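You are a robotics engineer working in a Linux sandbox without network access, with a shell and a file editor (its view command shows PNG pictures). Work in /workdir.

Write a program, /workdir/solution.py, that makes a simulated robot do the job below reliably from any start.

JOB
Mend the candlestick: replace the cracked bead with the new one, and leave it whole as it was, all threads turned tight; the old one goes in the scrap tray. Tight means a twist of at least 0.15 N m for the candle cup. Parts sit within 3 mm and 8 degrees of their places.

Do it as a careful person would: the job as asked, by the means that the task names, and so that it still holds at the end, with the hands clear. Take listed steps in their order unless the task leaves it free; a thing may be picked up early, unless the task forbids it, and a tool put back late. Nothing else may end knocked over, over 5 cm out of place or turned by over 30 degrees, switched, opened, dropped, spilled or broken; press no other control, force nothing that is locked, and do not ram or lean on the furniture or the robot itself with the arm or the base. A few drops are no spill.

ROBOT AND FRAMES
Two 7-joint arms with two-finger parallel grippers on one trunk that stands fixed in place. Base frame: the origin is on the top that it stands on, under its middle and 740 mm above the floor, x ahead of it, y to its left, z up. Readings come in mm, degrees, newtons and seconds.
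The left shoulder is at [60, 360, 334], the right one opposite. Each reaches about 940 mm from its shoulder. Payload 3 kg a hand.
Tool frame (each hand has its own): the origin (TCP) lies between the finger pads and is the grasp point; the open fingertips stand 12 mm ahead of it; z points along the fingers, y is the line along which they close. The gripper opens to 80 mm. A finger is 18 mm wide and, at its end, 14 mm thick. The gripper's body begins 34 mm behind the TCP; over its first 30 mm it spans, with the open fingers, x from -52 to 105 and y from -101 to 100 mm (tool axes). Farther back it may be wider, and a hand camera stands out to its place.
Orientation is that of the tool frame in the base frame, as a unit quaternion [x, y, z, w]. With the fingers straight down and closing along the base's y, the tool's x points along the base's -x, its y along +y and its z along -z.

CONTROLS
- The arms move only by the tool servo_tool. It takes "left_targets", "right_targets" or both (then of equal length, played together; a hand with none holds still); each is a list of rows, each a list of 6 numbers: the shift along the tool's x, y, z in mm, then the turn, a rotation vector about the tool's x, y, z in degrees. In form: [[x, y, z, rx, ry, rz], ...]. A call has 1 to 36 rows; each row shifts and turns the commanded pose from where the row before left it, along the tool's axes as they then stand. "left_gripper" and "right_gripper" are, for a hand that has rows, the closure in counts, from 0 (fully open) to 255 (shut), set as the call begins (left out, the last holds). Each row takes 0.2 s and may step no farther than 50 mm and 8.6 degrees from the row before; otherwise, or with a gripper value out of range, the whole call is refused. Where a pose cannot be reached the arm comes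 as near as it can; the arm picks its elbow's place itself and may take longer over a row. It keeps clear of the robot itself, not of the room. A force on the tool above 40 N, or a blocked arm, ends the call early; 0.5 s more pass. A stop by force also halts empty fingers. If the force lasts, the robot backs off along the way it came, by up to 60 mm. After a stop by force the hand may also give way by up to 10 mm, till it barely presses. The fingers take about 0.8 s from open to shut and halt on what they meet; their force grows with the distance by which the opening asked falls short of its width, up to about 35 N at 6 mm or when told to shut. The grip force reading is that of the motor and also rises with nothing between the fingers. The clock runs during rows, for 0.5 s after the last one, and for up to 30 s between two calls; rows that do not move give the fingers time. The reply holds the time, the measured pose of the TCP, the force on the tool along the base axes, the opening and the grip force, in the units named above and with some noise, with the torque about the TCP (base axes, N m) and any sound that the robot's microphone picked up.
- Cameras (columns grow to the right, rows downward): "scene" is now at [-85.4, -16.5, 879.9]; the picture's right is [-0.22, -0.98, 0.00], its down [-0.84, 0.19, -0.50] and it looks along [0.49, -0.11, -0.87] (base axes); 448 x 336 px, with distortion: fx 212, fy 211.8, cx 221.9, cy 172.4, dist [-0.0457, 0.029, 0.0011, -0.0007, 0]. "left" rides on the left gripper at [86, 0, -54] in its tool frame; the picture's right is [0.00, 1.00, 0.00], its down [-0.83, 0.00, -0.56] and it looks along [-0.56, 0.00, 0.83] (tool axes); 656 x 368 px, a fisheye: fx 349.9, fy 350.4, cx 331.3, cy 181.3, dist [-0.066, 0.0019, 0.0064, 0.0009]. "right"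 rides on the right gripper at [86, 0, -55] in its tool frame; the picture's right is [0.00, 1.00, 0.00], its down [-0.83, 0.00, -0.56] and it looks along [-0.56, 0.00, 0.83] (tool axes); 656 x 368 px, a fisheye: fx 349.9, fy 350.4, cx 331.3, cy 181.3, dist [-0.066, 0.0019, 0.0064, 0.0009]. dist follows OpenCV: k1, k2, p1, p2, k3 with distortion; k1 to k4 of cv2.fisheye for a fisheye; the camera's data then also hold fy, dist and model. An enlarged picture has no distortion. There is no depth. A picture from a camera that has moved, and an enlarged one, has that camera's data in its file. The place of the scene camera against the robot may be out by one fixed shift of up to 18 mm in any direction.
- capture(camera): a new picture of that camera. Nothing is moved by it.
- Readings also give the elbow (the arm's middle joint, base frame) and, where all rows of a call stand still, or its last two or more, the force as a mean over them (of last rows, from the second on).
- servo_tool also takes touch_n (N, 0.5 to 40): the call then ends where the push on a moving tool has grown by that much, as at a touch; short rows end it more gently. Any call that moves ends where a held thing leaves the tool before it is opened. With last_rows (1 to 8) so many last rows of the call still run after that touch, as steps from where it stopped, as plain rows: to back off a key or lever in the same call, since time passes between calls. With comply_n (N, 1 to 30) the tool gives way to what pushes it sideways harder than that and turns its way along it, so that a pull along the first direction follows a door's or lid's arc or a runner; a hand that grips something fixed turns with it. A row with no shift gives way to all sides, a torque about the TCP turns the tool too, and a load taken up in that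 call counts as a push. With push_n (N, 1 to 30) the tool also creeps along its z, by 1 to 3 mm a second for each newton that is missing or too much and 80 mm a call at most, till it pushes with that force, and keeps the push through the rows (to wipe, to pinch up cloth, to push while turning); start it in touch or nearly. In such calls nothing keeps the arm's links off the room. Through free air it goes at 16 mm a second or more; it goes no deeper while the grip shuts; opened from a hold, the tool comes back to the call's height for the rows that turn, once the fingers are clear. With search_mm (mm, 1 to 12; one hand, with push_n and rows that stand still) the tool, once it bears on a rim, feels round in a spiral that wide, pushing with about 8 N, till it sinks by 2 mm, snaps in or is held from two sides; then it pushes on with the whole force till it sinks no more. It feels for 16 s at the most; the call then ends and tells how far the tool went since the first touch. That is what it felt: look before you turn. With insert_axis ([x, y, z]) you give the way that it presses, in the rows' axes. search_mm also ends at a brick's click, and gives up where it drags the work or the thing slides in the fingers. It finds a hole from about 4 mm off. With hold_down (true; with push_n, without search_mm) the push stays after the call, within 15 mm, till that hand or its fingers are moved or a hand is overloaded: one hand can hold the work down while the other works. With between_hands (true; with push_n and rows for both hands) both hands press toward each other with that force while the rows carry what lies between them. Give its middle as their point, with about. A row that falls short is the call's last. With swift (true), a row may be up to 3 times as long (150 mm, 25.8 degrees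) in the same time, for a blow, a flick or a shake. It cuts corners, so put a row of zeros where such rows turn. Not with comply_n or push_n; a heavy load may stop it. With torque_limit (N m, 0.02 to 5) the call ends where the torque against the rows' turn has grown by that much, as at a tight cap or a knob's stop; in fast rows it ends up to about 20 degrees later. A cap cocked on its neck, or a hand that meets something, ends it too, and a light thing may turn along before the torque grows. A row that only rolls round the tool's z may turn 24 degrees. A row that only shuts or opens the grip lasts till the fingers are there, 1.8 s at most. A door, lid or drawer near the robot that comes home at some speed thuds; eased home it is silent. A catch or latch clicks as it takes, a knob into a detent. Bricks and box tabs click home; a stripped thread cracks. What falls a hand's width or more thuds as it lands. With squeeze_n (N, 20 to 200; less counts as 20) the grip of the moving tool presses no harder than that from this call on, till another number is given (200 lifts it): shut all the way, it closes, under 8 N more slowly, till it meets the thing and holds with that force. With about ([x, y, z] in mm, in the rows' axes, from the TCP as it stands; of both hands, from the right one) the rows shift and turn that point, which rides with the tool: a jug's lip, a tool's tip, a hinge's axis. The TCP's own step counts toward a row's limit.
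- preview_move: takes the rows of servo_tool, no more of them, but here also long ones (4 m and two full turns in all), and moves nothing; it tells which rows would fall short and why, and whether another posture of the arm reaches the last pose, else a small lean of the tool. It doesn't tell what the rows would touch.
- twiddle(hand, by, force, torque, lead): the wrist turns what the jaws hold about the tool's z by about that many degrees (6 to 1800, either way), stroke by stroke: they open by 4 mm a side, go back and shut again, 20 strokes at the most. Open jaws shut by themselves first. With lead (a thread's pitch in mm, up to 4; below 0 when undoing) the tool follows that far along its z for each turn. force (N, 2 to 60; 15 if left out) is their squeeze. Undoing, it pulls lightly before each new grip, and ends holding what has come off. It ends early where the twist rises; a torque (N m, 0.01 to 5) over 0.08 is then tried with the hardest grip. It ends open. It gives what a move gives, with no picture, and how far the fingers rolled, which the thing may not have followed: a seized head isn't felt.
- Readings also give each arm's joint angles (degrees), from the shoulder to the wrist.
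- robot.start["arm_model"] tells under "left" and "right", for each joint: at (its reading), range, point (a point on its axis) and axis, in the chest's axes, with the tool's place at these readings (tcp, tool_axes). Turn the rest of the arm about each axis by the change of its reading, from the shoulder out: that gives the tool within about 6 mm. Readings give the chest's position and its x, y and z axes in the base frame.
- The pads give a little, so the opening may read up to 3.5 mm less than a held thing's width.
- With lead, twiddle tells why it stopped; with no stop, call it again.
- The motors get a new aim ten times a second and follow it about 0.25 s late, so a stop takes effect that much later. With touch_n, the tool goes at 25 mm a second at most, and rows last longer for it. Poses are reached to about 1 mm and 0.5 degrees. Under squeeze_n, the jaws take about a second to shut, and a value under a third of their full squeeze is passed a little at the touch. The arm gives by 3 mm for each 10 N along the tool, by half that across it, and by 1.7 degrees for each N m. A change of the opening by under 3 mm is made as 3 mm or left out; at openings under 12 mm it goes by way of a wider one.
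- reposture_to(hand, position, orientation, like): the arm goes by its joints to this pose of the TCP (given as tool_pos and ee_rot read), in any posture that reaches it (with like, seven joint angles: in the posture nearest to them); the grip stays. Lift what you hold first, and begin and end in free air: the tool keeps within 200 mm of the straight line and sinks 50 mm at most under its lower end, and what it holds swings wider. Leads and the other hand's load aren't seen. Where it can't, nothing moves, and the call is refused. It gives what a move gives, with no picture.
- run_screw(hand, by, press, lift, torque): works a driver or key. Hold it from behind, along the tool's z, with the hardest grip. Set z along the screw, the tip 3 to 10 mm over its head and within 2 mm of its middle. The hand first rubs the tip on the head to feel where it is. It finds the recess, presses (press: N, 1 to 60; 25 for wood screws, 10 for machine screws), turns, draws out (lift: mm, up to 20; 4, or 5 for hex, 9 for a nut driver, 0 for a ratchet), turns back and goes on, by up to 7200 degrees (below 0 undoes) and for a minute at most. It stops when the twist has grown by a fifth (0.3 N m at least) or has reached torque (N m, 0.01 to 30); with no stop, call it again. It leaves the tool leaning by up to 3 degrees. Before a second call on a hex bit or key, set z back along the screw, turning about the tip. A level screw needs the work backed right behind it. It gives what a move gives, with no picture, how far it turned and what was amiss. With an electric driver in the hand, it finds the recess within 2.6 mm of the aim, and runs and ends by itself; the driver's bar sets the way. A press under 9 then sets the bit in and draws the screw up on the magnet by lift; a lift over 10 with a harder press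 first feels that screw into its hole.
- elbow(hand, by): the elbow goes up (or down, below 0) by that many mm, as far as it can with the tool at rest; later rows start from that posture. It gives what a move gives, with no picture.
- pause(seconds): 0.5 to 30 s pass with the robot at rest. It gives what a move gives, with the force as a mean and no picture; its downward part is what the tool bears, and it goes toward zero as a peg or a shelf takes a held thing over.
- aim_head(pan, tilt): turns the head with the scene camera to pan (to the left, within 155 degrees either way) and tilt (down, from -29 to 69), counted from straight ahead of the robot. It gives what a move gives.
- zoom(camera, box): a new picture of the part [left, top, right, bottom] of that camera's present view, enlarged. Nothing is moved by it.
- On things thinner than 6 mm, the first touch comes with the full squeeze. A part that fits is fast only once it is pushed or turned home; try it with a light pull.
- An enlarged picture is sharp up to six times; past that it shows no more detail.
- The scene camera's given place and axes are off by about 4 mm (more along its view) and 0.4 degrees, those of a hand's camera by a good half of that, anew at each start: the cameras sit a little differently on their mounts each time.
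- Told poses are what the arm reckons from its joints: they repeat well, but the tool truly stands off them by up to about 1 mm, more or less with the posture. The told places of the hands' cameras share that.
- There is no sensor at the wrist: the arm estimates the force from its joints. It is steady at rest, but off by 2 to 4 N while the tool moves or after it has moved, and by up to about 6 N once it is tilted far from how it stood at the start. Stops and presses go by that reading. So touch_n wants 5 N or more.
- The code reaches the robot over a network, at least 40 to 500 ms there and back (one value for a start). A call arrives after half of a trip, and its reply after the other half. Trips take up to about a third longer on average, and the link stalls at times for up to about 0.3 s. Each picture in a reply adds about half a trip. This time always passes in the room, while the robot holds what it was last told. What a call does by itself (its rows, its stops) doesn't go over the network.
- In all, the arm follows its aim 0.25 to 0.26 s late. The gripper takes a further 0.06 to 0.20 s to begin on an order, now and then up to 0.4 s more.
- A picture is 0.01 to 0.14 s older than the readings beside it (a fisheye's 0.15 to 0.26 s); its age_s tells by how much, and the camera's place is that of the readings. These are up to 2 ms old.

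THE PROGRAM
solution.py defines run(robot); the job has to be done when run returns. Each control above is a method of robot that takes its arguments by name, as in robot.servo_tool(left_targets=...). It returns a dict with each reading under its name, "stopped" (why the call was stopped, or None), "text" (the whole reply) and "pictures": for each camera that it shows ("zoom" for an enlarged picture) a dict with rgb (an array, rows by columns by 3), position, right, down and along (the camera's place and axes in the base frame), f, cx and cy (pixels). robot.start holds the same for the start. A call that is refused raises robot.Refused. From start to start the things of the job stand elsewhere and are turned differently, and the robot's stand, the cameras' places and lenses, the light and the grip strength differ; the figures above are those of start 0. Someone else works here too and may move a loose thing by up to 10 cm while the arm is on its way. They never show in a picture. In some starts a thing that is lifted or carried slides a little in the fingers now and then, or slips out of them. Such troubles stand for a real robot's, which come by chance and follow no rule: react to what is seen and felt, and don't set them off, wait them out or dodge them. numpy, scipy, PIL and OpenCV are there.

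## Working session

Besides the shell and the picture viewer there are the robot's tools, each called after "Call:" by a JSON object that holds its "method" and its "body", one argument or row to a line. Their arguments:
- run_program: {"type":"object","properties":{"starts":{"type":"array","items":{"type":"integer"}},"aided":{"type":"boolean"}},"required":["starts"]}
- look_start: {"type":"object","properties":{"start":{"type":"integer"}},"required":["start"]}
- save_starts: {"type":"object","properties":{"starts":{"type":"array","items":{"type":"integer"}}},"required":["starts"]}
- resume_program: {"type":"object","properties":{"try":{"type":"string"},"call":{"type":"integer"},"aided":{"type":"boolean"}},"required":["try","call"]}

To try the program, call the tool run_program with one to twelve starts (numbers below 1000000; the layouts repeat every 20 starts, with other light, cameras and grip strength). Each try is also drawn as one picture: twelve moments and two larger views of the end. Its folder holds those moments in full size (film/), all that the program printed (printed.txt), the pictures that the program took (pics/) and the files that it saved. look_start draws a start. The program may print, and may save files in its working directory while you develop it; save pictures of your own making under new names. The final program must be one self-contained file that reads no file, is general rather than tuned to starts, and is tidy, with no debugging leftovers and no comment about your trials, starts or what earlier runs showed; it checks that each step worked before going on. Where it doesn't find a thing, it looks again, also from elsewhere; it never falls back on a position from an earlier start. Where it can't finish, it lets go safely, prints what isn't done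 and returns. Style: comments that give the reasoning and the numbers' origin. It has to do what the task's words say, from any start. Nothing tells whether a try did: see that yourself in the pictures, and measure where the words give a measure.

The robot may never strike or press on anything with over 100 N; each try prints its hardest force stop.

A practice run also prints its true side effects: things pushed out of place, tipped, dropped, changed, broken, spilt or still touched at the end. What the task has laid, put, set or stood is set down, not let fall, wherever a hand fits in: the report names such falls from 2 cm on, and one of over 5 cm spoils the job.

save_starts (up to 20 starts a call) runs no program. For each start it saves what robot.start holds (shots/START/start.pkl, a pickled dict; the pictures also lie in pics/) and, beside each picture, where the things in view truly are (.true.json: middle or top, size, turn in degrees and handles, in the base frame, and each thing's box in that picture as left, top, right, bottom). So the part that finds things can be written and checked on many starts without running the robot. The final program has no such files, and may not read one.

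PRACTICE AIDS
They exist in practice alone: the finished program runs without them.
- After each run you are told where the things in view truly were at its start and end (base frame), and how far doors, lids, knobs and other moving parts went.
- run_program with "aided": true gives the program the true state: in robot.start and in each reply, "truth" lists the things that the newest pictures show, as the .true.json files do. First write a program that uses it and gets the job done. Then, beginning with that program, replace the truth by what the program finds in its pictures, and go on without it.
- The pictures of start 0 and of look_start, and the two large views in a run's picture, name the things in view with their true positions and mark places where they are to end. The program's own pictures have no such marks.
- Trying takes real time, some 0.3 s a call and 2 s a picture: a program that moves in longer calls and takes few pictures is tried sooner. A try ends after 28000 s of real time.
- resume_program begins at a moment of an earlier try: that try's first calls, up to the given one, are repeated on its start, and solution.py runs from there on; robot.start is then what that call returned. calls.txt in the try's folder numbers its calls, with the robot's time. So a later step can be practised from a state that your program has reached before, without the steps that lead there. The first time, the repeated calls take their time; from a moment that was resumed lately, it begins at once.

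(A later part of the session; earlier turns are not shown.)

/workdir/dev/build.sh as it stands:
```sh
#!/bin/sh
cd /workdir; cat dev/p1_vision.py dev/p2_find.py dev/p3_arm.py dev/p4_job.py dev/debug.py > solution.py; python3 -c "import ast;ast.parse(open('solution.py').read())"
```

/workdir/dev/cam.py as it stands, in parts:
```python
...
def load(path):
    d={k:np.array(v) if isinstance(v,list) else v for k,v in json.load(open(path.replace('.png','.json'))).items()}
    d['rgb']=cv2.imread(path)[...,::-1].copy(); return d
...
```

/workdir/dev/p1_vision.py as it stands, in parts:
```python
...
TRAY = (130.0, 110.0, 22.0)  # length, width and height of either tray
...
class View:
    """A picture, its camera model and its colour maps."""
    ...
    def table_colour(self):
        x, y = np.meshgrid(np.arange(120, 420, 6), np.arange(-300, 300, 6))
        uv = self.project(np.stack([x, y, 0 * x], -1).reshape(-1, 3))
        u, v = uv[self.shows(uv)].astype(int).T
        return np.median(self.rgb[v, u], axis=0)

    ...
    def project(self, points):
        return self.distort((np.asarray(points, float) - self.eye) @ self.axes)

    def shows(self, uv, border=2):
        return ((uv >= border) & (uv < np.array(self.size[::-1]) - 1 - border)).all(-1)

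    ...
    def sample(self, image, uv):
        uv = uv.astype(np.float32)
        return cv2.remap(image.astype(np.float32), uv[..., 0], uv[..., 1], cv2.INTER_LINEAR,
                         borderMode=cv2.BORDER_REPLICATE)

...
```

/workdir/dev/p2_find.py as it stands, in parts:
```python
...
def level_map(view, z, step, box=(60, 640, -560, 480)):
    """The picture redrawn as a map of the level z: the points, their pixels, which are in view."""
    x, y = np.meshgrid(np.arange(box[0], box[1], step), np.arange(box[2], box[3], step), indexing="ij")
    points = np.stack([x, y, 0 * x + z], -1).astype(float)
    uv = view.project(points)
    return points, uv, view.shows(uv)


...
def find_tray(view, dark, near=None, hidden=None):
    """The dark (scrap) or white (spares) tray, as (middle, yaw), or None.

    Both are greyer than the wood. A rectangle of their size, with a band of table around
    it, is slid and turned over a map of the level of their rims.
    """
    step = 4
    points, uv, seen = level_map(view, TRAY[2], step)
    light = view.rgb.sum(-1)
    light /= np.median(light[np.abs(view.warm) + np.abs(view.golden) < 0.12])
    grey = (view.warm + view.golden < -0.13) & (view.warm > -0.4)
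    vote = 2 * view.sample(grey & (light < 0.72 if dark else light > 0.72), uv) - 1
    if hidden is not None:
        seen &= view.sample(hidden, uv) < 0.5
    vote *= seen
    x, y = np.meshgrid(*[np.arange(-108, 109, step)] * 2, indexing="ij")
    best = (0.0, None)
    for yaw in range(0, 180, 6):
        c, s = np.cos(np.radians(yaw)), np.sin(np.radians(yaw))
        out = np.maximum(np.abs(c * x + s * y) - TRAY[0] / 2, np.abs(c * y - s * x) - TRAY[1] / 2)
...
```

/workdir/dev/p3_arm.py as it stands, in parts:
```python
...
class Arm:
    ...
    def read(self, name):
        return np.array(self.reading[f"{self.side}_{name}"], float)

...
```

View /workdir/runs/010_start0/film.png

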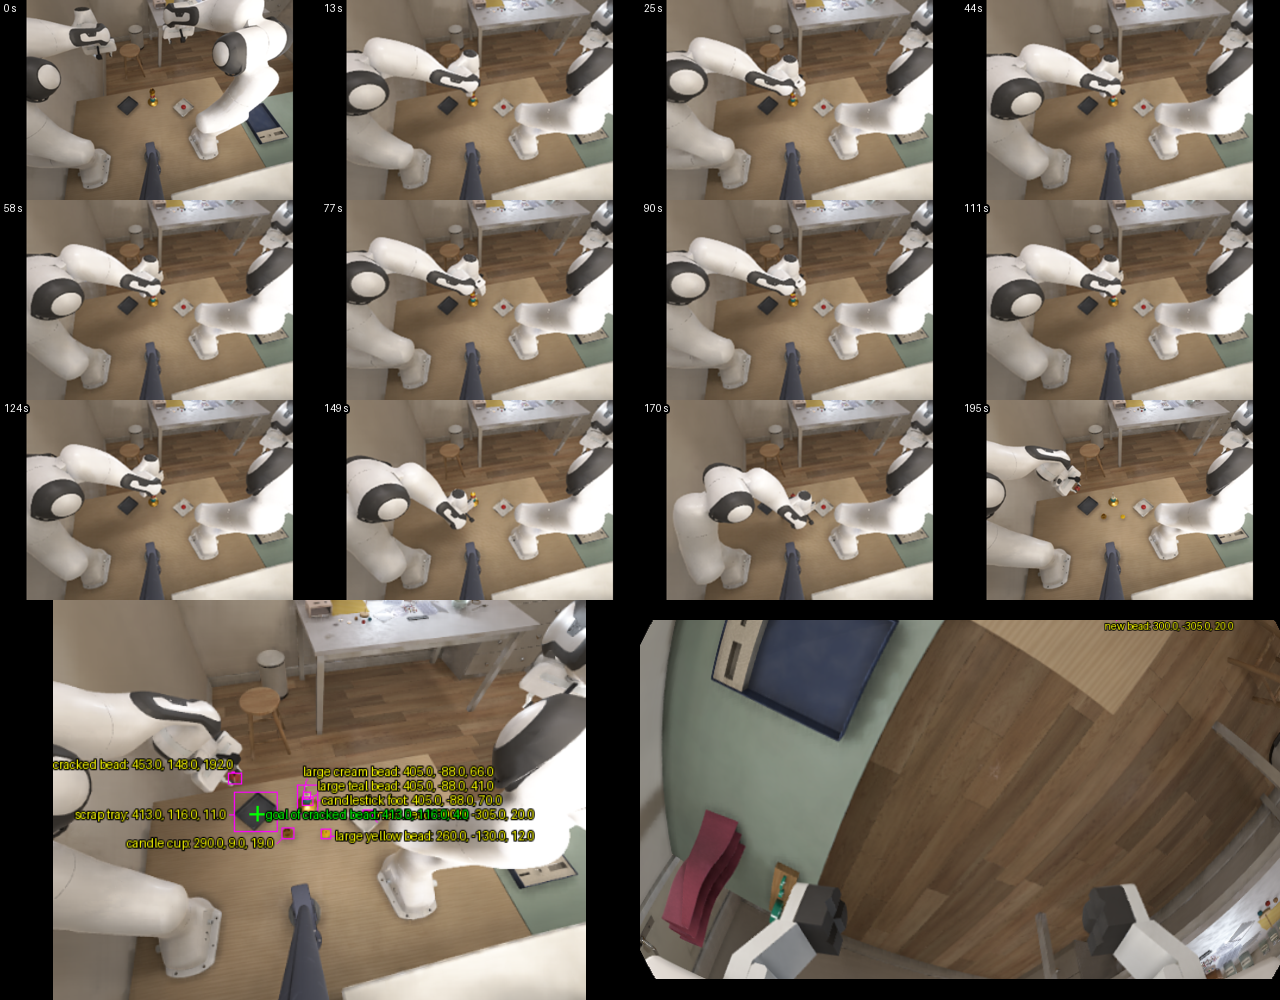

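```bash
cd /workdir && python3 -c "
import cv2,numpy as np
ims=[cv2.imread(f'runs/010_start0/pics/{n}_left.png') for n in ('133','136','144','146')]
cv2.imwrite('/tmp/a.png',np.vstack([np.hstack(ims[:2]),np.hstack(ims[2:])]))"; cat runs/010_start0/calls.txt | tail -32 | cut -c1-200
```

```text
89 144.9 s servo_tool
90 145.2 s capture
91 148.8 s servo_tool
92 150.7 s servo_tool
93 152.3 s servo_tool
94 154.4 s servo_tool
95 156.2 s servo_tool
96 156.5 s capture
97 157.9 s servo_tool
98 158.2 s capture
99 160.3 s servo_tool
100 161.4 s servo_tool
101 163.3 s servo_tool
102 165.7 s servo_tool
103 165.9 s capture
104 170.0 s servo_tool
105 171.8 s servo_tool
106 173.0 s servo_tool
107 175.4 s servo_tool
108 177.2 s servo_tool
109 177.5 s capture
110 180.4 s servo_tool
111 180.7 s capture
112 182.6 s servo_tool
113 183.8 s servo_tool
114 185.0 s servo_tool
115 186.2 s servo_tool
116 188.2 s servo_tool
117 191.2 s servo_tool
118 191.5 s capture
119 194.8 s servo_tool
120 195.0 s capture
```

View /tmp/a.png

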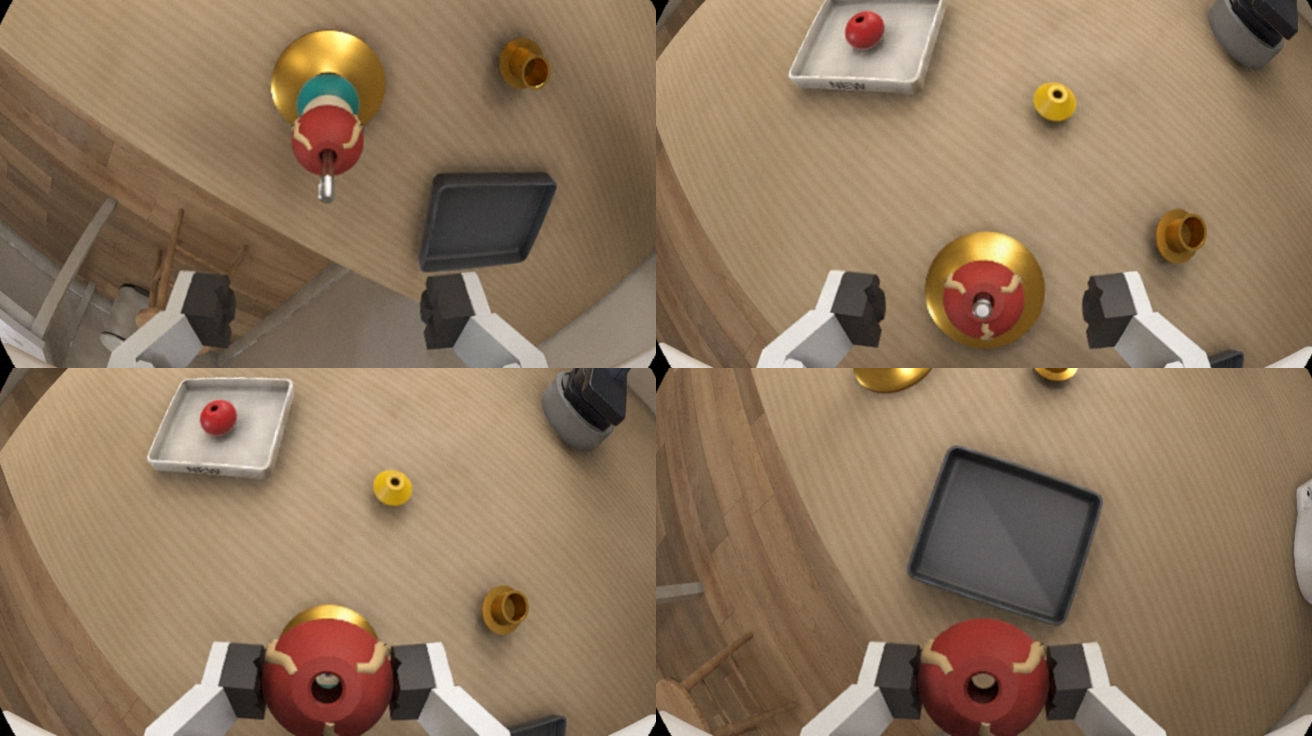

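```bash
cd /workdir && cat dev/cam.py dev/t4.py | head -120; cat > /tmp/x.py <<'E'
import sys; sys.path.insert(0,'dev')
from cam import load
exec(open('dev/p1_vision.py').read()+open('dev/p2_find.py').read())
import glob
fs=sorted(glob.glob('runs/010_start0/pics/*left.png'))
w=View(load(fs[0])).wood
print(w)
for f in fs:
    v=View(load(f),w)
    light=v.rgb.sum(-1); m=np.median(light[np.abs(v.warm)+np.abs(v.golden)<0.12])
    uv=v.project([[413,116,4],[300,-270,4]]);o=[]
    for p in uv:
        if v.shows(p):
            a,b=p.astype(int); o.append((round(float(light[b,a]/m),2),round(float(v.warm[b,a]+v.golden[b,a]),2),round(float(v.warm[b,a]),2)))
        else: o.append(None)
    print(f,m,v.table_colour(),o,find_tray(v,True))
E
python3 /tmp/x.py
```

```text
import numpy as np, cv2, json, pickle
def load(path):
    d={k:np.array(v) if isinstance(v,list) else v for k,v in json.load(open(path.replace('.png','.json'))).items()}
    d['rgb']=cv2.imread(path)[...,::-1].copy(); return d
def project(pic,P):
    P=np.asarray(P,float)-pic['position']
    x,y,z=P@pic['right'],P@pic['down'],P@pic['along']
    m=pic.get('model')
    if m=='fisheye':
        r=np.hypot(x,y)+1e-9; t=np.arctan2(r,z); k=pic['dist']; t2=t*t
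        s=t*(1+t2*(k[0]+t2*(k[1]+t2*(k[2]+t2*k[3]))))/r; x,y=x*s,y*s
    else:
        x,y=x/z,y/z
        if m=='radial':
            k1,k2,p1,p2,k3=pic['dist']; r2=x*x+y*y; s=1+r2*(k1+r2*(k2+r2*k3))
            x,y=x*s+2*p1*x*y+p2*(r2+2*x*x),y*s+p1*(r2+2*y*y)+2*p2*x*y
    return np.stack([pic['cx']+pic['f']*x,pic['cy']+pic.get('fy',pic['f'])*y],-1)
def rectify(pic,c,w,z0,z1,s=5,grid=True):
    d=np.array([c[0],c[1],0])-pic['position']*[1,1,0]; d/=np.linalg.norm(d); e=np.array([d[1],-d[0],0])
    u=np.arange(-w*s,w*s+1)/s; z=np.arange(z1*s,z0*s-1,-1)/s
    P=np.array([c[0],c[1],0])+u[None,:,None]*e+z[:,None,None]*np.array([0,0,1.])
    m=project(pic,P).astype(np.float32); im=cv2.remap(pic['rgb'][...,::-1],m[...,0],m[...,1],cv2.INTER_CUBIC)
    if grid:
        for zz in range(int(np.ceil(z0/10)*10),z1+1,10):
            y=int((z1-zz)*s); im[min(y,im.shape[0]-1),::3]=0; cv2.putText(im,str(zz),(0,y-2),0,.4,(0,0,0))
        for uu in range(-int(w/10)*10,w+1,10): im[::3,int((uu+w)*s)]=0
    return im
import sys; sys.path.insert(0,'/workdir/dev')
exec(open('/workdir/dev/p1_vision.py').read()); TRAY=(130,110,22); exec(open('/workdir/dev/p2_find.py').read())
from cam import load; import json,time
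for s in range(20):
    v=View(load(f'/workdir/shots/{s}/pics/000_scene.png')); T={t['name']:t for t in json.load(open(f'/workdir/shots/{s}/pics/000_scene.true.json'))['things']}
    t=blobs(v,v.masks['teal'],41,5,25); r=blobs(v,v.masks['red'],20,10,26)
    d=find_tray(v,True); w=find_tray(v,False)
    print(s,table_edge(v),'teal',[(p-T['candlestick foot']['centre'])[:2].round().tolist() for p,_ in t],'red',[(p-T['new bead']['centre'])[:2].round().tolist() for p,_ in r],'scrap',d and (d[0][:2].tolist(),d[1]),T.get('scrap tray',{}).get('centre'),T.get('scrap tray',{}).get('yaw'),'white',w and ((w[0]-T['new bead']['centre'])[:2].tolist(),w[1]-T['new bead']['yaw']))
m=np.array([0.76,1.66,4.03,-0.16,0.21,-0.23])
for f,part,c in [('009_start0/pics/121_left',RED,[300,-305,20]),('009_start0/pics/123_left',RED,[300,-305,20]),('009_start0/pics/131_left',RED,[407,-83.5,161]),('009_start0/pics/128_left',RED,[406,-83,177]),('009_start0/pics/134_left',RED,[406,-84,100]),('008_start0/pics/096_left',YELLOW,[276,-135,12]),('008_start0/pics/100_left',YELLOW,[276,-135,12]),('008_start0/pics/088_left',YELLOW,[407,-84,164]),('008_start0/pics/074_left',CUP,[407,-84,183]),('008_start0/pics/081_left',CUP,[297,-25,19]),('008_start0/pics/003_left',CUP,[407,-84,149])]:
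    v=View(load(f'/workdir/runs/{f}.png'),mount=m); c=np.array(c,float); t0=time.time()
    x,sh=fit_outlines(lambda x:[(v,part,c+x[:3],unit([x[3],x[4],1]))],np.array([5,5,5,.1,.1]))
    a,k=find_bore(v,part,c+x[:3]) if part is not CUP else (UP,0)
    print(f[-8:],part.name,x[:3].round(2),np.degrees(x[3:]).round(1),np.round(sh,2),'bore',np.degrees(a[:2]).round(1),round(k,2),round(time.time()-t0,2), find_tray(v,False))
[nan nan nan]
runs/010_start0/pics/000_left.png nan [nan nan nan] [None, None] None
runs/010_start0/pics/006_left.png nan [147.07567  121.100716  91.723   ] [(nan, nan, nan), None] None
runs/010_start0/pics/008_left.png nan [136.16908  112.08169   84.522575] [(nan, nan, nan), None] None
runs/010_start0/pics/010_left.png nan [133.02036 109.62438  83.16187] [(nan, nan, nan), None] None
runs/010_start0/pics/013_left.png nan [204.52917 174.34396 139.57507] [None, (nan, nan, nan)] None
runs/010_start0/pics/015_left.png nan [164.49051 138.21902 105.3875 ] [(nan, nan, nan), (nan, nan, nan)] None
runs/010_start0/pics/017_left.png nan [138.56363 117.11286  88.86706] [(nan, nan, nan), (nan, nan, nan)] None
runs/010_start0/pics/020_left.png nan [150.59155 128.4056   99.52583] [(nan, nan, nan), (nan, nan, nan)] None
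runs/010_start0/pics/030_left.png nan [139.52051 118.84121  91.2337 ] [(nan, nan, nan), (nan, nan, nan)] None
runs/010_start0/pics/040_left.png nan [153.96078 131.0405  101.11772] [(nan, nan, nan), (nan, nan, nan)] None
runs/010_start0/pics/050_left.png nan [140.62347  119.741104  91.77819 ] [(nan, nan, nan), (nan, nan, nan)] None
runs/010_start0/pics/060_left.png nan [151.18826  128.14459   98.321106] [(nan, nan, nan), (nan, nan, nan)] None
runs/010_start0/pics/069_left.png nan [149.05707 126.69401  96.55226] [(nan, nan, nan), (nan, nan, nan)] None
runs/010_start0/pics/079_left.png nan [140.26901 119.14526  90.49649] [(nan, nan, nan), (nan, nan, nan)] None
runs/010_start0/pics/089_left.png nan [150.50705  127.84425   97.842964] [(nan, nan, nan), (nan, nan, nan)] None
runs/010_start0/pics/102_left.png nan [149.26138  126.388954  96.2678  ] [(nan, nan, nan), (nan, nan, nan)] None
runs/010_start0/pics/111_left.png nan [133.95213  109.845375  82.891655] [(nan, nan, nan), None] None
runs/010_start0/pics/118_left.png nan [121.47096  99.30106  74.95947] [(nan, nan, nan), None] None
runs/010_start0/pics/121_left.png nan [121.67258  99.62714  75.17001] [(nan, nan, nan), None] None
runs/010_start0/pics/126_left.png nan [122.73803 100.68827  75.96002] [(nan, nan, nan), None] None
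runs/010_start0/pics/133_left.png nan [128.01291  104.72552   78.979614] [(nan, nan, nan), None] None
runs/010_start0/pics/136_left.png nan [167.56757 142.3101  111.29901] [None, (nan, nan, nan)] None
runs/010_start0/pics/144_left.png nan [166.84665  141.15263  110.322495] [None, (nan, nan, nan)] None
runs/010_start0/pics/146_left.png nan [152.32301  127.226776  97.21283 ] [(nan, nan, nan), None] None
numpy/_core/fromnumeric.py:3860: RuntimeWarning: Mean of empty slice.
  return _methods._mean(a, axis=axis, dtype=dtype,
numpy/_core/_methods.py:136: RuntimeWarning: invalid value encountered in divide
  ret = um.true_divide(
numpy/_core/_methods.py:144: RuntimeWarning: invalid value encountered in divide
  ret = ret.dtype.type(ret / rcount)
```

```bash
cd /workdir && sed -i 's/w=View(load(fs\[0\])).wood/w=View(load(fs[1])).wood/' /tmp/x.py && python3 /tmp/x.py 2>/dev/null
```

```text
[147.07567  121.100716  91.723   ]
runs/010_start0/pics/000_left.png 338.02155 [nan nan nan] [None, None] None
runs/010_start0/pics/006_left.png 396.63696 [147.07567  121.100716  91.723   ] [(0.55, -0.42, -0.15), None] (array([408., 112.,   0.]), 126)
runs/010_start0/pics/008_left.png 358.5279 [136.16908  112.08169   84.522575] [(0.53, -0.41, -0.15), None] (array([408., 112.,   0.]), 126)
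runs/010_start0/pics/010_left.png 349.4376 [133.02036 109.62438  83.16187] [(0.55, -0.42, -0.15), None] (array([408., 112.,   0.]), 126)
runs/010_start0/pics/013_left.png 475.88678 [204.52917 174.34396 139.57507] [None, (1.39, -0.33, -0.14)] (array([ 468., -412.,    0.]), 54)
runs/010_start0/pics/015_left.png 405.4862 [164.49051 138.21902 105.3875 ] [(0.47, -0.4, -0.15), (1.64, -0.32, -0.13)] (array([420., 104.,   0.]), 126)
runs/010_start0/pics/017_left.png 352.3479 [138.56363 117.11286  88.86706] [(0.45, -0.41, -0.16), (1.62, -0.32, -0.12)] (array([424., 100.,   0.]), 126)
runs/010_start0/pics/020_left.png 383.06143 [150.59155 128.4056   99.52583] [(0.45, -0.41, -0.16), (1.61, -0.32, -0.13)] (array([424., 100.,   0.]), 126)
runs/010_start0/pics/030_left.png 355.44257 [139.52051 118.84121  91.2337 ] [(0.45, -0.41, -0.17), (1.6, -0.32, -0.13)] (array([424., 100.,   0.]), 126)
runs/010_start0/pics/040_left.png 391.4696 [153.96078 131.0405  101.11772] [(0.47, -0.39, -0.16), (1.59, -0.32, -0.13)] (array([420., 100.,   0.]), 126)
runs/010_start0/pics/050_left.png 360.90546 [140.62347  119.741104  91.77819 ] [(0.46, -0.42, -0.18), (1.63, -0.32, -0.13)] (array([420., 100.,   0.]), 126)
runs/010_start0/pics/060_left.png 386.58737 [151.18826  128.14459   98.321106] [(0.46, -0.4, -0.15), (1.58, -0.32, -0.13)] (array([420., 100.,   0.]), 126)
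runs/010_start0/pics/069_left.png 380.65625 [149.05707 126.69401  96.55226] [(0.45, -0.42, -0.17), (1.61, -0.32, -0.12)] (array([420., 100.,   0.]), 126)
runs/010_start0/pics/079_left.png 360.6828 [140.26901 119.14526  90.49649] [(0.47, -0.41, -0.17), (1.62, -0.32, -0.13)] (array([420., 100.,   0.]), 126)
runs/010_start0/pics/089_left.png 384.64346 [150.50705  127.84425   97.842964] [(0.45, -0.39, -0.14), (1.62, -0.32, -0.13)] (array([420., 100.,   0.]), 126)
runs/010_start0/pics/102_left.png 384.3451 [149.26138  126.388954  96.2678  ] [(0.45, -0.41, -0.15), (1.6, -0.32, -0.13)] (array([420., 100.,   0.]), 126)
runs/010_start0/pics/111_left.png 347.057 [133.95213  109.845375  82.891655] [(0.54, -0.41, -0.17), None] (array([408., 108.,   0.]), 126)
runs/010_start0/pics/118_left.png 319.25443 [121.47096  99.30106  74.95947] [(0.56, -0.4, -0.16), None] (array([404., 104.,   0.]), 126)
runs/010_start0/pics/121_left.png 324.4147 [121.67258  99.62714  75.17001] [(0.53, -0.4, -0.15), None] (array([404., 104.,   0.]), 126)
runs/010_start0/pics/126_left.png 327.62347 [122.73803 100.68827  75.96002] [(0.55, -0.4, -0.16), None] (array([404., 104.,   0.]), 126)
runs/010_start0/pics/133_left.png 335.8117 [128.01291  104.72552   78.979614] [(0.54, -0.41, -0.16), None] (array([404., 104.,   0.]), 126)
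runs/010_start0/pics/136_left.png 417.18677 [167.56757 142.3101  111.29901] [None, (1.45, -0.32, -0.13)] None
runs/010_start0/pics/144_left.png 419.148 [166.84665  141.15263  110.322495] [None, (1.41, -0.31, -0.13)] None
runs/010_start0/pics/146_left.png 346.61426 [152.32301  127.226776  97.21283 ] [(0.85, -0.41, -0.16), None] None
```

```bash
cd /workdir && cat > /tmp/x.py <<'E'
import sys; sys.path.insert(0,'dev')
from cam import load
exec(open('dev/p1_vision.py').read()+open('dev/p2_find.py').read())
import glob,json
for s in range(20):
    v=View(load(f'/workdir/shots/{s}/pics/000_scene.png')); T={t['name']:t for t in json.load(open(f'/workdir/shots/{s}/pics/000_scene.true.json'))['things']}
    light=v.rgb.sum(-1); m=np.median(light[np.abs(v.warm)+np.abs(v.golden)<0.12]); o=[]
    for dark in (True,False):
        t=find_tray(v,dark)
        if t is None: o.append(None); continue
        g=np.array([[x,y,0] for x in range(-40,41,10) for y in range(-40,41,10)])+t[0]
        uv=v.project(g)[None]
        o.append(np.round([np.median(v.sample(light/m,uv)),np.median(v.sample(v.warm+v.golden,uv))],2).tolist())
    print(s,o)
E
python3 /tmp/x.py
```

```text
0 [[0.5699999928474426, -0.4000000059604645], [1.4800000190734863, -0.25]]
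1 [[0.6600000262260437, -0.4000000059604645], [1.4900000095367432, -0.25]]
2 [[0.6000000238418579, -0.3700000047683716], [1.399999976158142, -0.23000000417232513]]
3 [[0.5299999713897705, -0.3700000047683716], [1.3200000524520874, -0.2199999988079071]]
4 [[0.6000000238418579, -0.4000000059604645], [1.409999966621399, -0.25]]
5 [[0.5899999737739563, -0.38999998569488525], [1.4800000190734863, -0.23999999463558197]]
6 [[0.5899999737739563, -0.3700000047683716], [1.5, -0.25999999046325684]]
7 [[0.5699999928474426, -0.3799999952316284], [1.409999966621399, -0.23000000417232513]]
8 [[0.5699999928474426, -0.4000000059604645], [1.399999976158142, -0.23999999463558197]]
9 [[0.6000000238418579, -0.4099999964237213], [1.3700000047683716, -0.25]]
10 [[0.5899999737739563, -0.38999998569488525], [1.350000023841858, -0.25]]
11 [[0.5699999928474426, -0.36000001430511475], [1.3899999856948853, -0.23000000417232513]]
12 [[0.6000000238418579, -0.4000000059604645], [1.4800000190734863, -0.25999999046325684]]
13 [[0.5, -0.3700000047683716], [1.3700000047683716, -0.25]]
14 [[0.5799999833106995, -0.38999998569488525], [1.350000023841858, -0.23999999463558197]]
15 [[0.5400000214576721, -0.38999998569488525], [1.409999966621399, -0.23999999463558197]]
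16 [[0.49000000953674316, -0.3799999952316284], [1.3799999952316284, -0.25999999046325684]]
17 [[0.5, -0.3700000047683716], [1.5, -0.25]]
18 [[0.5600000023841858, -0.3799999952316284], [1.3799999952316284, -0.23000000417232513]]
19 [[0.5, -0.3700000047683716], [1.409999966621399, -0.25]]
```

```bash
cd /workdir && python3 - <<'E'
p='dev/p2_find.py'; s=open(p).read()
s=s.replace("level_map(view, TRAY[2], step)","level_map(view, TRAY[2] / 2, step)").replace("light < 0.72 if dark else light > 0.72","light < 1.05 if dark else light > 1.05").replace("a map of the level of their rims","a map of the level of half their height")
open(p,'w').write(s)
E
python3 /tmp/x.py | head -3; sh dev/build.sh
```

```text
0 [[0.5699999928474426, -0.4000000059604645], [1.5, -0.25999999046325684]]
1 [[0.6600000262260437, -0.4000000059604645], [1.5099999904632568, -0.25999999046325684]]
2 [[0.6000000238418579, -0.3700000047683716], [1.3899999856948853, -0.23999999463558197]]
```

Call:
{"method": "run_program", "body": {
  "starts": [0,1,2,3],
  "aided": true
}}

```text
start 0: the program crashed; ended at 549 s after 366 calls; force stops 0; side effects: cs cup is still touched; picture: runs/011_start0/film.png
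truly, at the start (base frame, mm): candlestick foot middle [407.0, -84.0, 70.0], turned 126.0 degrees; large teal bead middle [407.0, -84.0, 41.0], turned 126.0 degrees; large cream bead middle [407.0, -84.0, 66.0], turned 126.0 degrees; new bead middle [300.0, -305.0, 20.0], turned 119.0 degrees; large yellow bead middle [407.0, -84.0, 118.0], turned 126.0 degrees; candle cup middle [407.0, -84.0, 149.0], turned 126.0 degrees; cracked bead middle [407.0, -84.0, 90.0], turned 126.0 degrees; scrap top [413.0, 116.0, 4.0], turned 129.0 degrees; scrap tray middle [413.0, 116.0, 11.0], turned 129.0 degrees
truly, at the end (base frame, mm): candlestick foot middle [408.0, -90.0, 70.0], turned 107.0 degrees; large teal bead middle [408.0, -90.0, 41.0], turned 107.0 degrees; large cream bead middle [408.0, -90.0, 66.0], turned 107.0 degrees; new bead middle [408.0, -90.0, 90.0], turned 111.0 degrees; large yellow bead middle [409.0, -91.0, 118.0], turned 106.0 degrees; candle cup middle [408.0, -90.0, 149.0], turned 4.0 degrees; cracked bead middle [415.0, 120.0, 20.0], turned 150.0 degrees; scrap top [413.0, 115.0, 4.0], turned 129.0 degrees; scrap tray middle [413.0, 115.0, 11.0], turned 129.0 degrees; spares tray middle [300.0, -305.0, 11.0], turned 119.0 degrees
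Traceback (most recent call last):
  File "solution.py", line 893, in run
    _run(_Spy(robot))
    ~~~~^^^^^^^^^^^^^
  File "solution.py", line 860, in run
    Job(robot).mend()
    ~~~~~~~~~~~~~~~^^
  File "solution.py", line 852, in mend
    self.screw_down(self.put_on(STROKE[1]))
    ~~~~~~~~~~~~~~~^^^^^^^^^^^^^^^^^^^^^^^^
  File "solution.py", line 829, in screw_down
    raise Unfinished("the cup is not tight")
<run_path>.Unfinished: the cup is not tight

start 1: the program crashed; ended at 230 s after 170 calls; force stops 0; side effects: none; picture: runs/011_start1/film.png
truly, at the start (base frame, mm): candlestick foot middle [257.0, -63.0, 70.0], turned 81.0 degrees; large teal bead middle [257.0, -63.0, 41.0], turned 81.0 degrees; new bead middle [301.0, -309.0, 20.0], turned 109.0 degrees; candle cup middle [257.0, -63.0, 149.0], turned 81.0 degrees; cracked bead middle [257.0, -63.0, 90.0], turned 81.0 degrees; scrap top [290.0, 125.0, 4.0], turned 65.0 degrees; spares tray middle [301.0, -309.0, 11.0], turned 109.0 degrees; scrap tray middle [290.0, 125.0, 11.0], turned 65.0 degrees
truly, at the end (base frame, mm): candlestick foot middle [257.0, -61.0, 70.0], turned 86.0 degrees; large teal bead middle [257.0, -61.0, 41.0], turned 86.0 degrees; large cream bead middle [257.0, -61.0, 66.0], turned 86.0 degrees; new bead middle [258.0, -60.0, 90.0], turned 110.0 degrees; large yellow bead middle [257.0, -61.0, 118.0], turned 94.0 degrees; candle cup middle [68.0, -124.0, 19.0], turned -28.0 degrees; cracked bead middle [293.0, 125.0, 20.0], turned 83.0 degrees; scrap top [290.0, 124.0, 4.0], turned 65.0 degrees; spares tray middle [301.0, -309.0, 11.0], turned 109.0 degrees; scrap tray middle [290.0, 124.0, 11.0], turned 65.0 degrees
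Traceback (most recent call last):
  File "solution.py", line 893, in run
    _run(_Spy(robot))
    ~~~~^^^^^^^^^^^^^
  File "solution.py", line 860, in run
    Job(robot).mend()
    ~~~~~~~~~~~~~~~^^
  File "solution.py", line 851, in mend
    self.pick("cup", CUP)
    ~~~~~~~~~^^^^^^^^^^^^
  File "solution.py", line 776, in pick
    raise Unfinished(f"the {part.name} could not be gripped")
<run_path>.Unfinished: the cup could not be gripped

start 2: the program crashed; ended at 487 s after 368 calls; force stops 1, the hardest at 40 N; side effects: cs cup is still touched; picture: runs/011_start2/film.png
truly, at the start (base frame, mm): candlestick foot middle [222.0, -39.0, 70.0], turned 61.0 degrees; large teal bead middle [222.0, -39.0, 41.0], turned 61.0 degrees; large cream bead middle [222.0, -39.0, 66.0], turned 61.0 degrees; new bead middle [341.0, -234.0, 20.0], turned 58.0 degrees; large yellow bead middle [222.0, -39.0, 118.0], turned 61.0 degrees; candle cup middle [222.0, -39.0, 149.0], turned 61.0 degrees; cracked bead middle [222.0, -39.0, 90.0], turned 61.0 degrees; scrap top [239.0, 191.0, 4.0], turned 66.0 degrees; spares tray middle [341.0, -234.0, 11.0], turned 58.0 degrees; scrap tray middle [239.0, 191.0, 11.0], turned 66.0 degrees
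truly, at the end (base frame, mm): candlestick foot middle [245.0, -69.0, 70.0], turned -13.0 degrees; large teal bead middle [244.0, -70.0, 41.0], turned -13.0 degrees; large cream bead middle [244.0, -70.0, 66.0], turned -13.0 degrees; new bead middle [244.0, -70.0, 90.0], turned -47.0 degrees; large yellow bead middle [20.0, 179.0, 13.0], turned -108.0 degrees; candle cup middle [245.0, -69.0, 149.0], turned -31.0 degrees; cracked bead middle [240.0, 185.0, 20.0], turned 21.0 degrees; scrap top [239.0, 191.0, 4.0], turned 66.0 degrees; spares tray middle [341.0, -234.0, 11.0], turned 58.0 degrees; scrap tray middle [239.0, 191.0, 11.0], turned 66.0 degrees
Traceback (most recent call last):
  File "solution.py", line 893, in run
    _run(_Spy(robot))
    ~~~~^^^^^^^^^^^^^
  File "solution.py", line 860, in run
    Job(robot).mend()
    ~~~~~~~~~~~~~~~^^
  File "solution.py", line 852, in mend
    self.screw_down(self.put_on(STROKE[1]))
    ~~~~~~~~~~~~~~~^^^^^^^^^^^^^^^^^^^^^^^^
  File "solution.py", line 829, in screw_down
    raise Unfinished("the cup is not tight")
<run_path>.Unfinished: the cup is not tight

start 3: the program crashed; ended at 303 s after 182 calls; force stops 0; side effects: none; picture: runs/011_start3/film.png
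truly, at the start (base frame, mm): candlestick foot middle [231.0, -49.0, 70.0], turned 119.0 degrees; large teal bead middle [231.0, -49.0, 41.0], turned 119.0 degrees; large cream bead middle [231.0, -49.0, 66.0], turned 119.0 degrees; new bead middle [323.0, -297.0, 20.0], turned 97.0 degrees; candle cup middle [231.0, -49.0, 149.0], turned 119.0 degrees; cracked bead middle [231.0, -49.0, 90.0], turned 119.0 degrees; scrap top [289.0, 270.0, 4.0], turned 124.0 degrees; spares tray middle [323.0, -297.0, 11.0], turned 97.0 degrees
truly, at the end (base frame, mm): candlestick foot middle [233.0, -50.0, 70.0], turned 124.0 degrees; large teal bead middle [233.0, -50.0, 41.0], turned 124.0 degrees; large cream bead middle [233.0, -50.0, 66.0], turned 124.0 degrees; new bead middle [233.0, -51.0, 90.0], turned 92.0 degrees; large yellow bead middle [234.0, -51.0, 118.0], turned 136.0 degrees; candle cup middle [368.0, 41.0, 20.0], turned 24.0 degrees; cracked bead middle [297.0, 268.0, 20.0], turned 107.0 degrees; scrap top [289.0, 270.0, 4.0], turned 124.0 degrees; scrap tray middle [289.0, 270.0, 11.0], turned 124.0 degrees; spares tray middle [323.0, -297.0, 11.0], turned 97.0 degrees
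Traceback (most recent call last):
  File "solution.py", line 893, in run
    _run(_Spy(robot))
    ~~~~^^^^^^^^^^^^^
  File "solution.py", line 860, in run
    Job(robot).mend()
    ~~~~~~~~~~~~~~~^^
  File "solution.py", line 852, in mend
    self.screw_down(self.put_on(STROKE[1]))
                    ~~~~~~~~~~~^^^^^^^^^^^
  File "solution.py", line 791, in put_on
    self.travel(self.stick + above + extra * UP - rotation @ self.held[1], rotation)
    ~~~~~~~~~~~^^^^^^^^^^^^^^^^^^^^^^^^^^^^^^^^^^^^^^^^^^^^^^^^^^^^^^^^^^^^^^^^^^^^^
  File "solution.py", line 648, in travel
    self.checked(self.arm.move(*stops, pace=28 if self.held else 42, **options))
    ~~~~~~~~~~~~^^^^^^^^^^^^^^^^^^^^^^^^^^^^^^^^^^^^^^^^^^^^^^^^^^^^^^^^^^^^^^^^
  File "solution.py", line 636, in checked
    raise Slipped(stopped)
<run_path>.Slipped: stopped in row 5 (left hand): the held thing left the tool; the commanded pose is now the measured one
```

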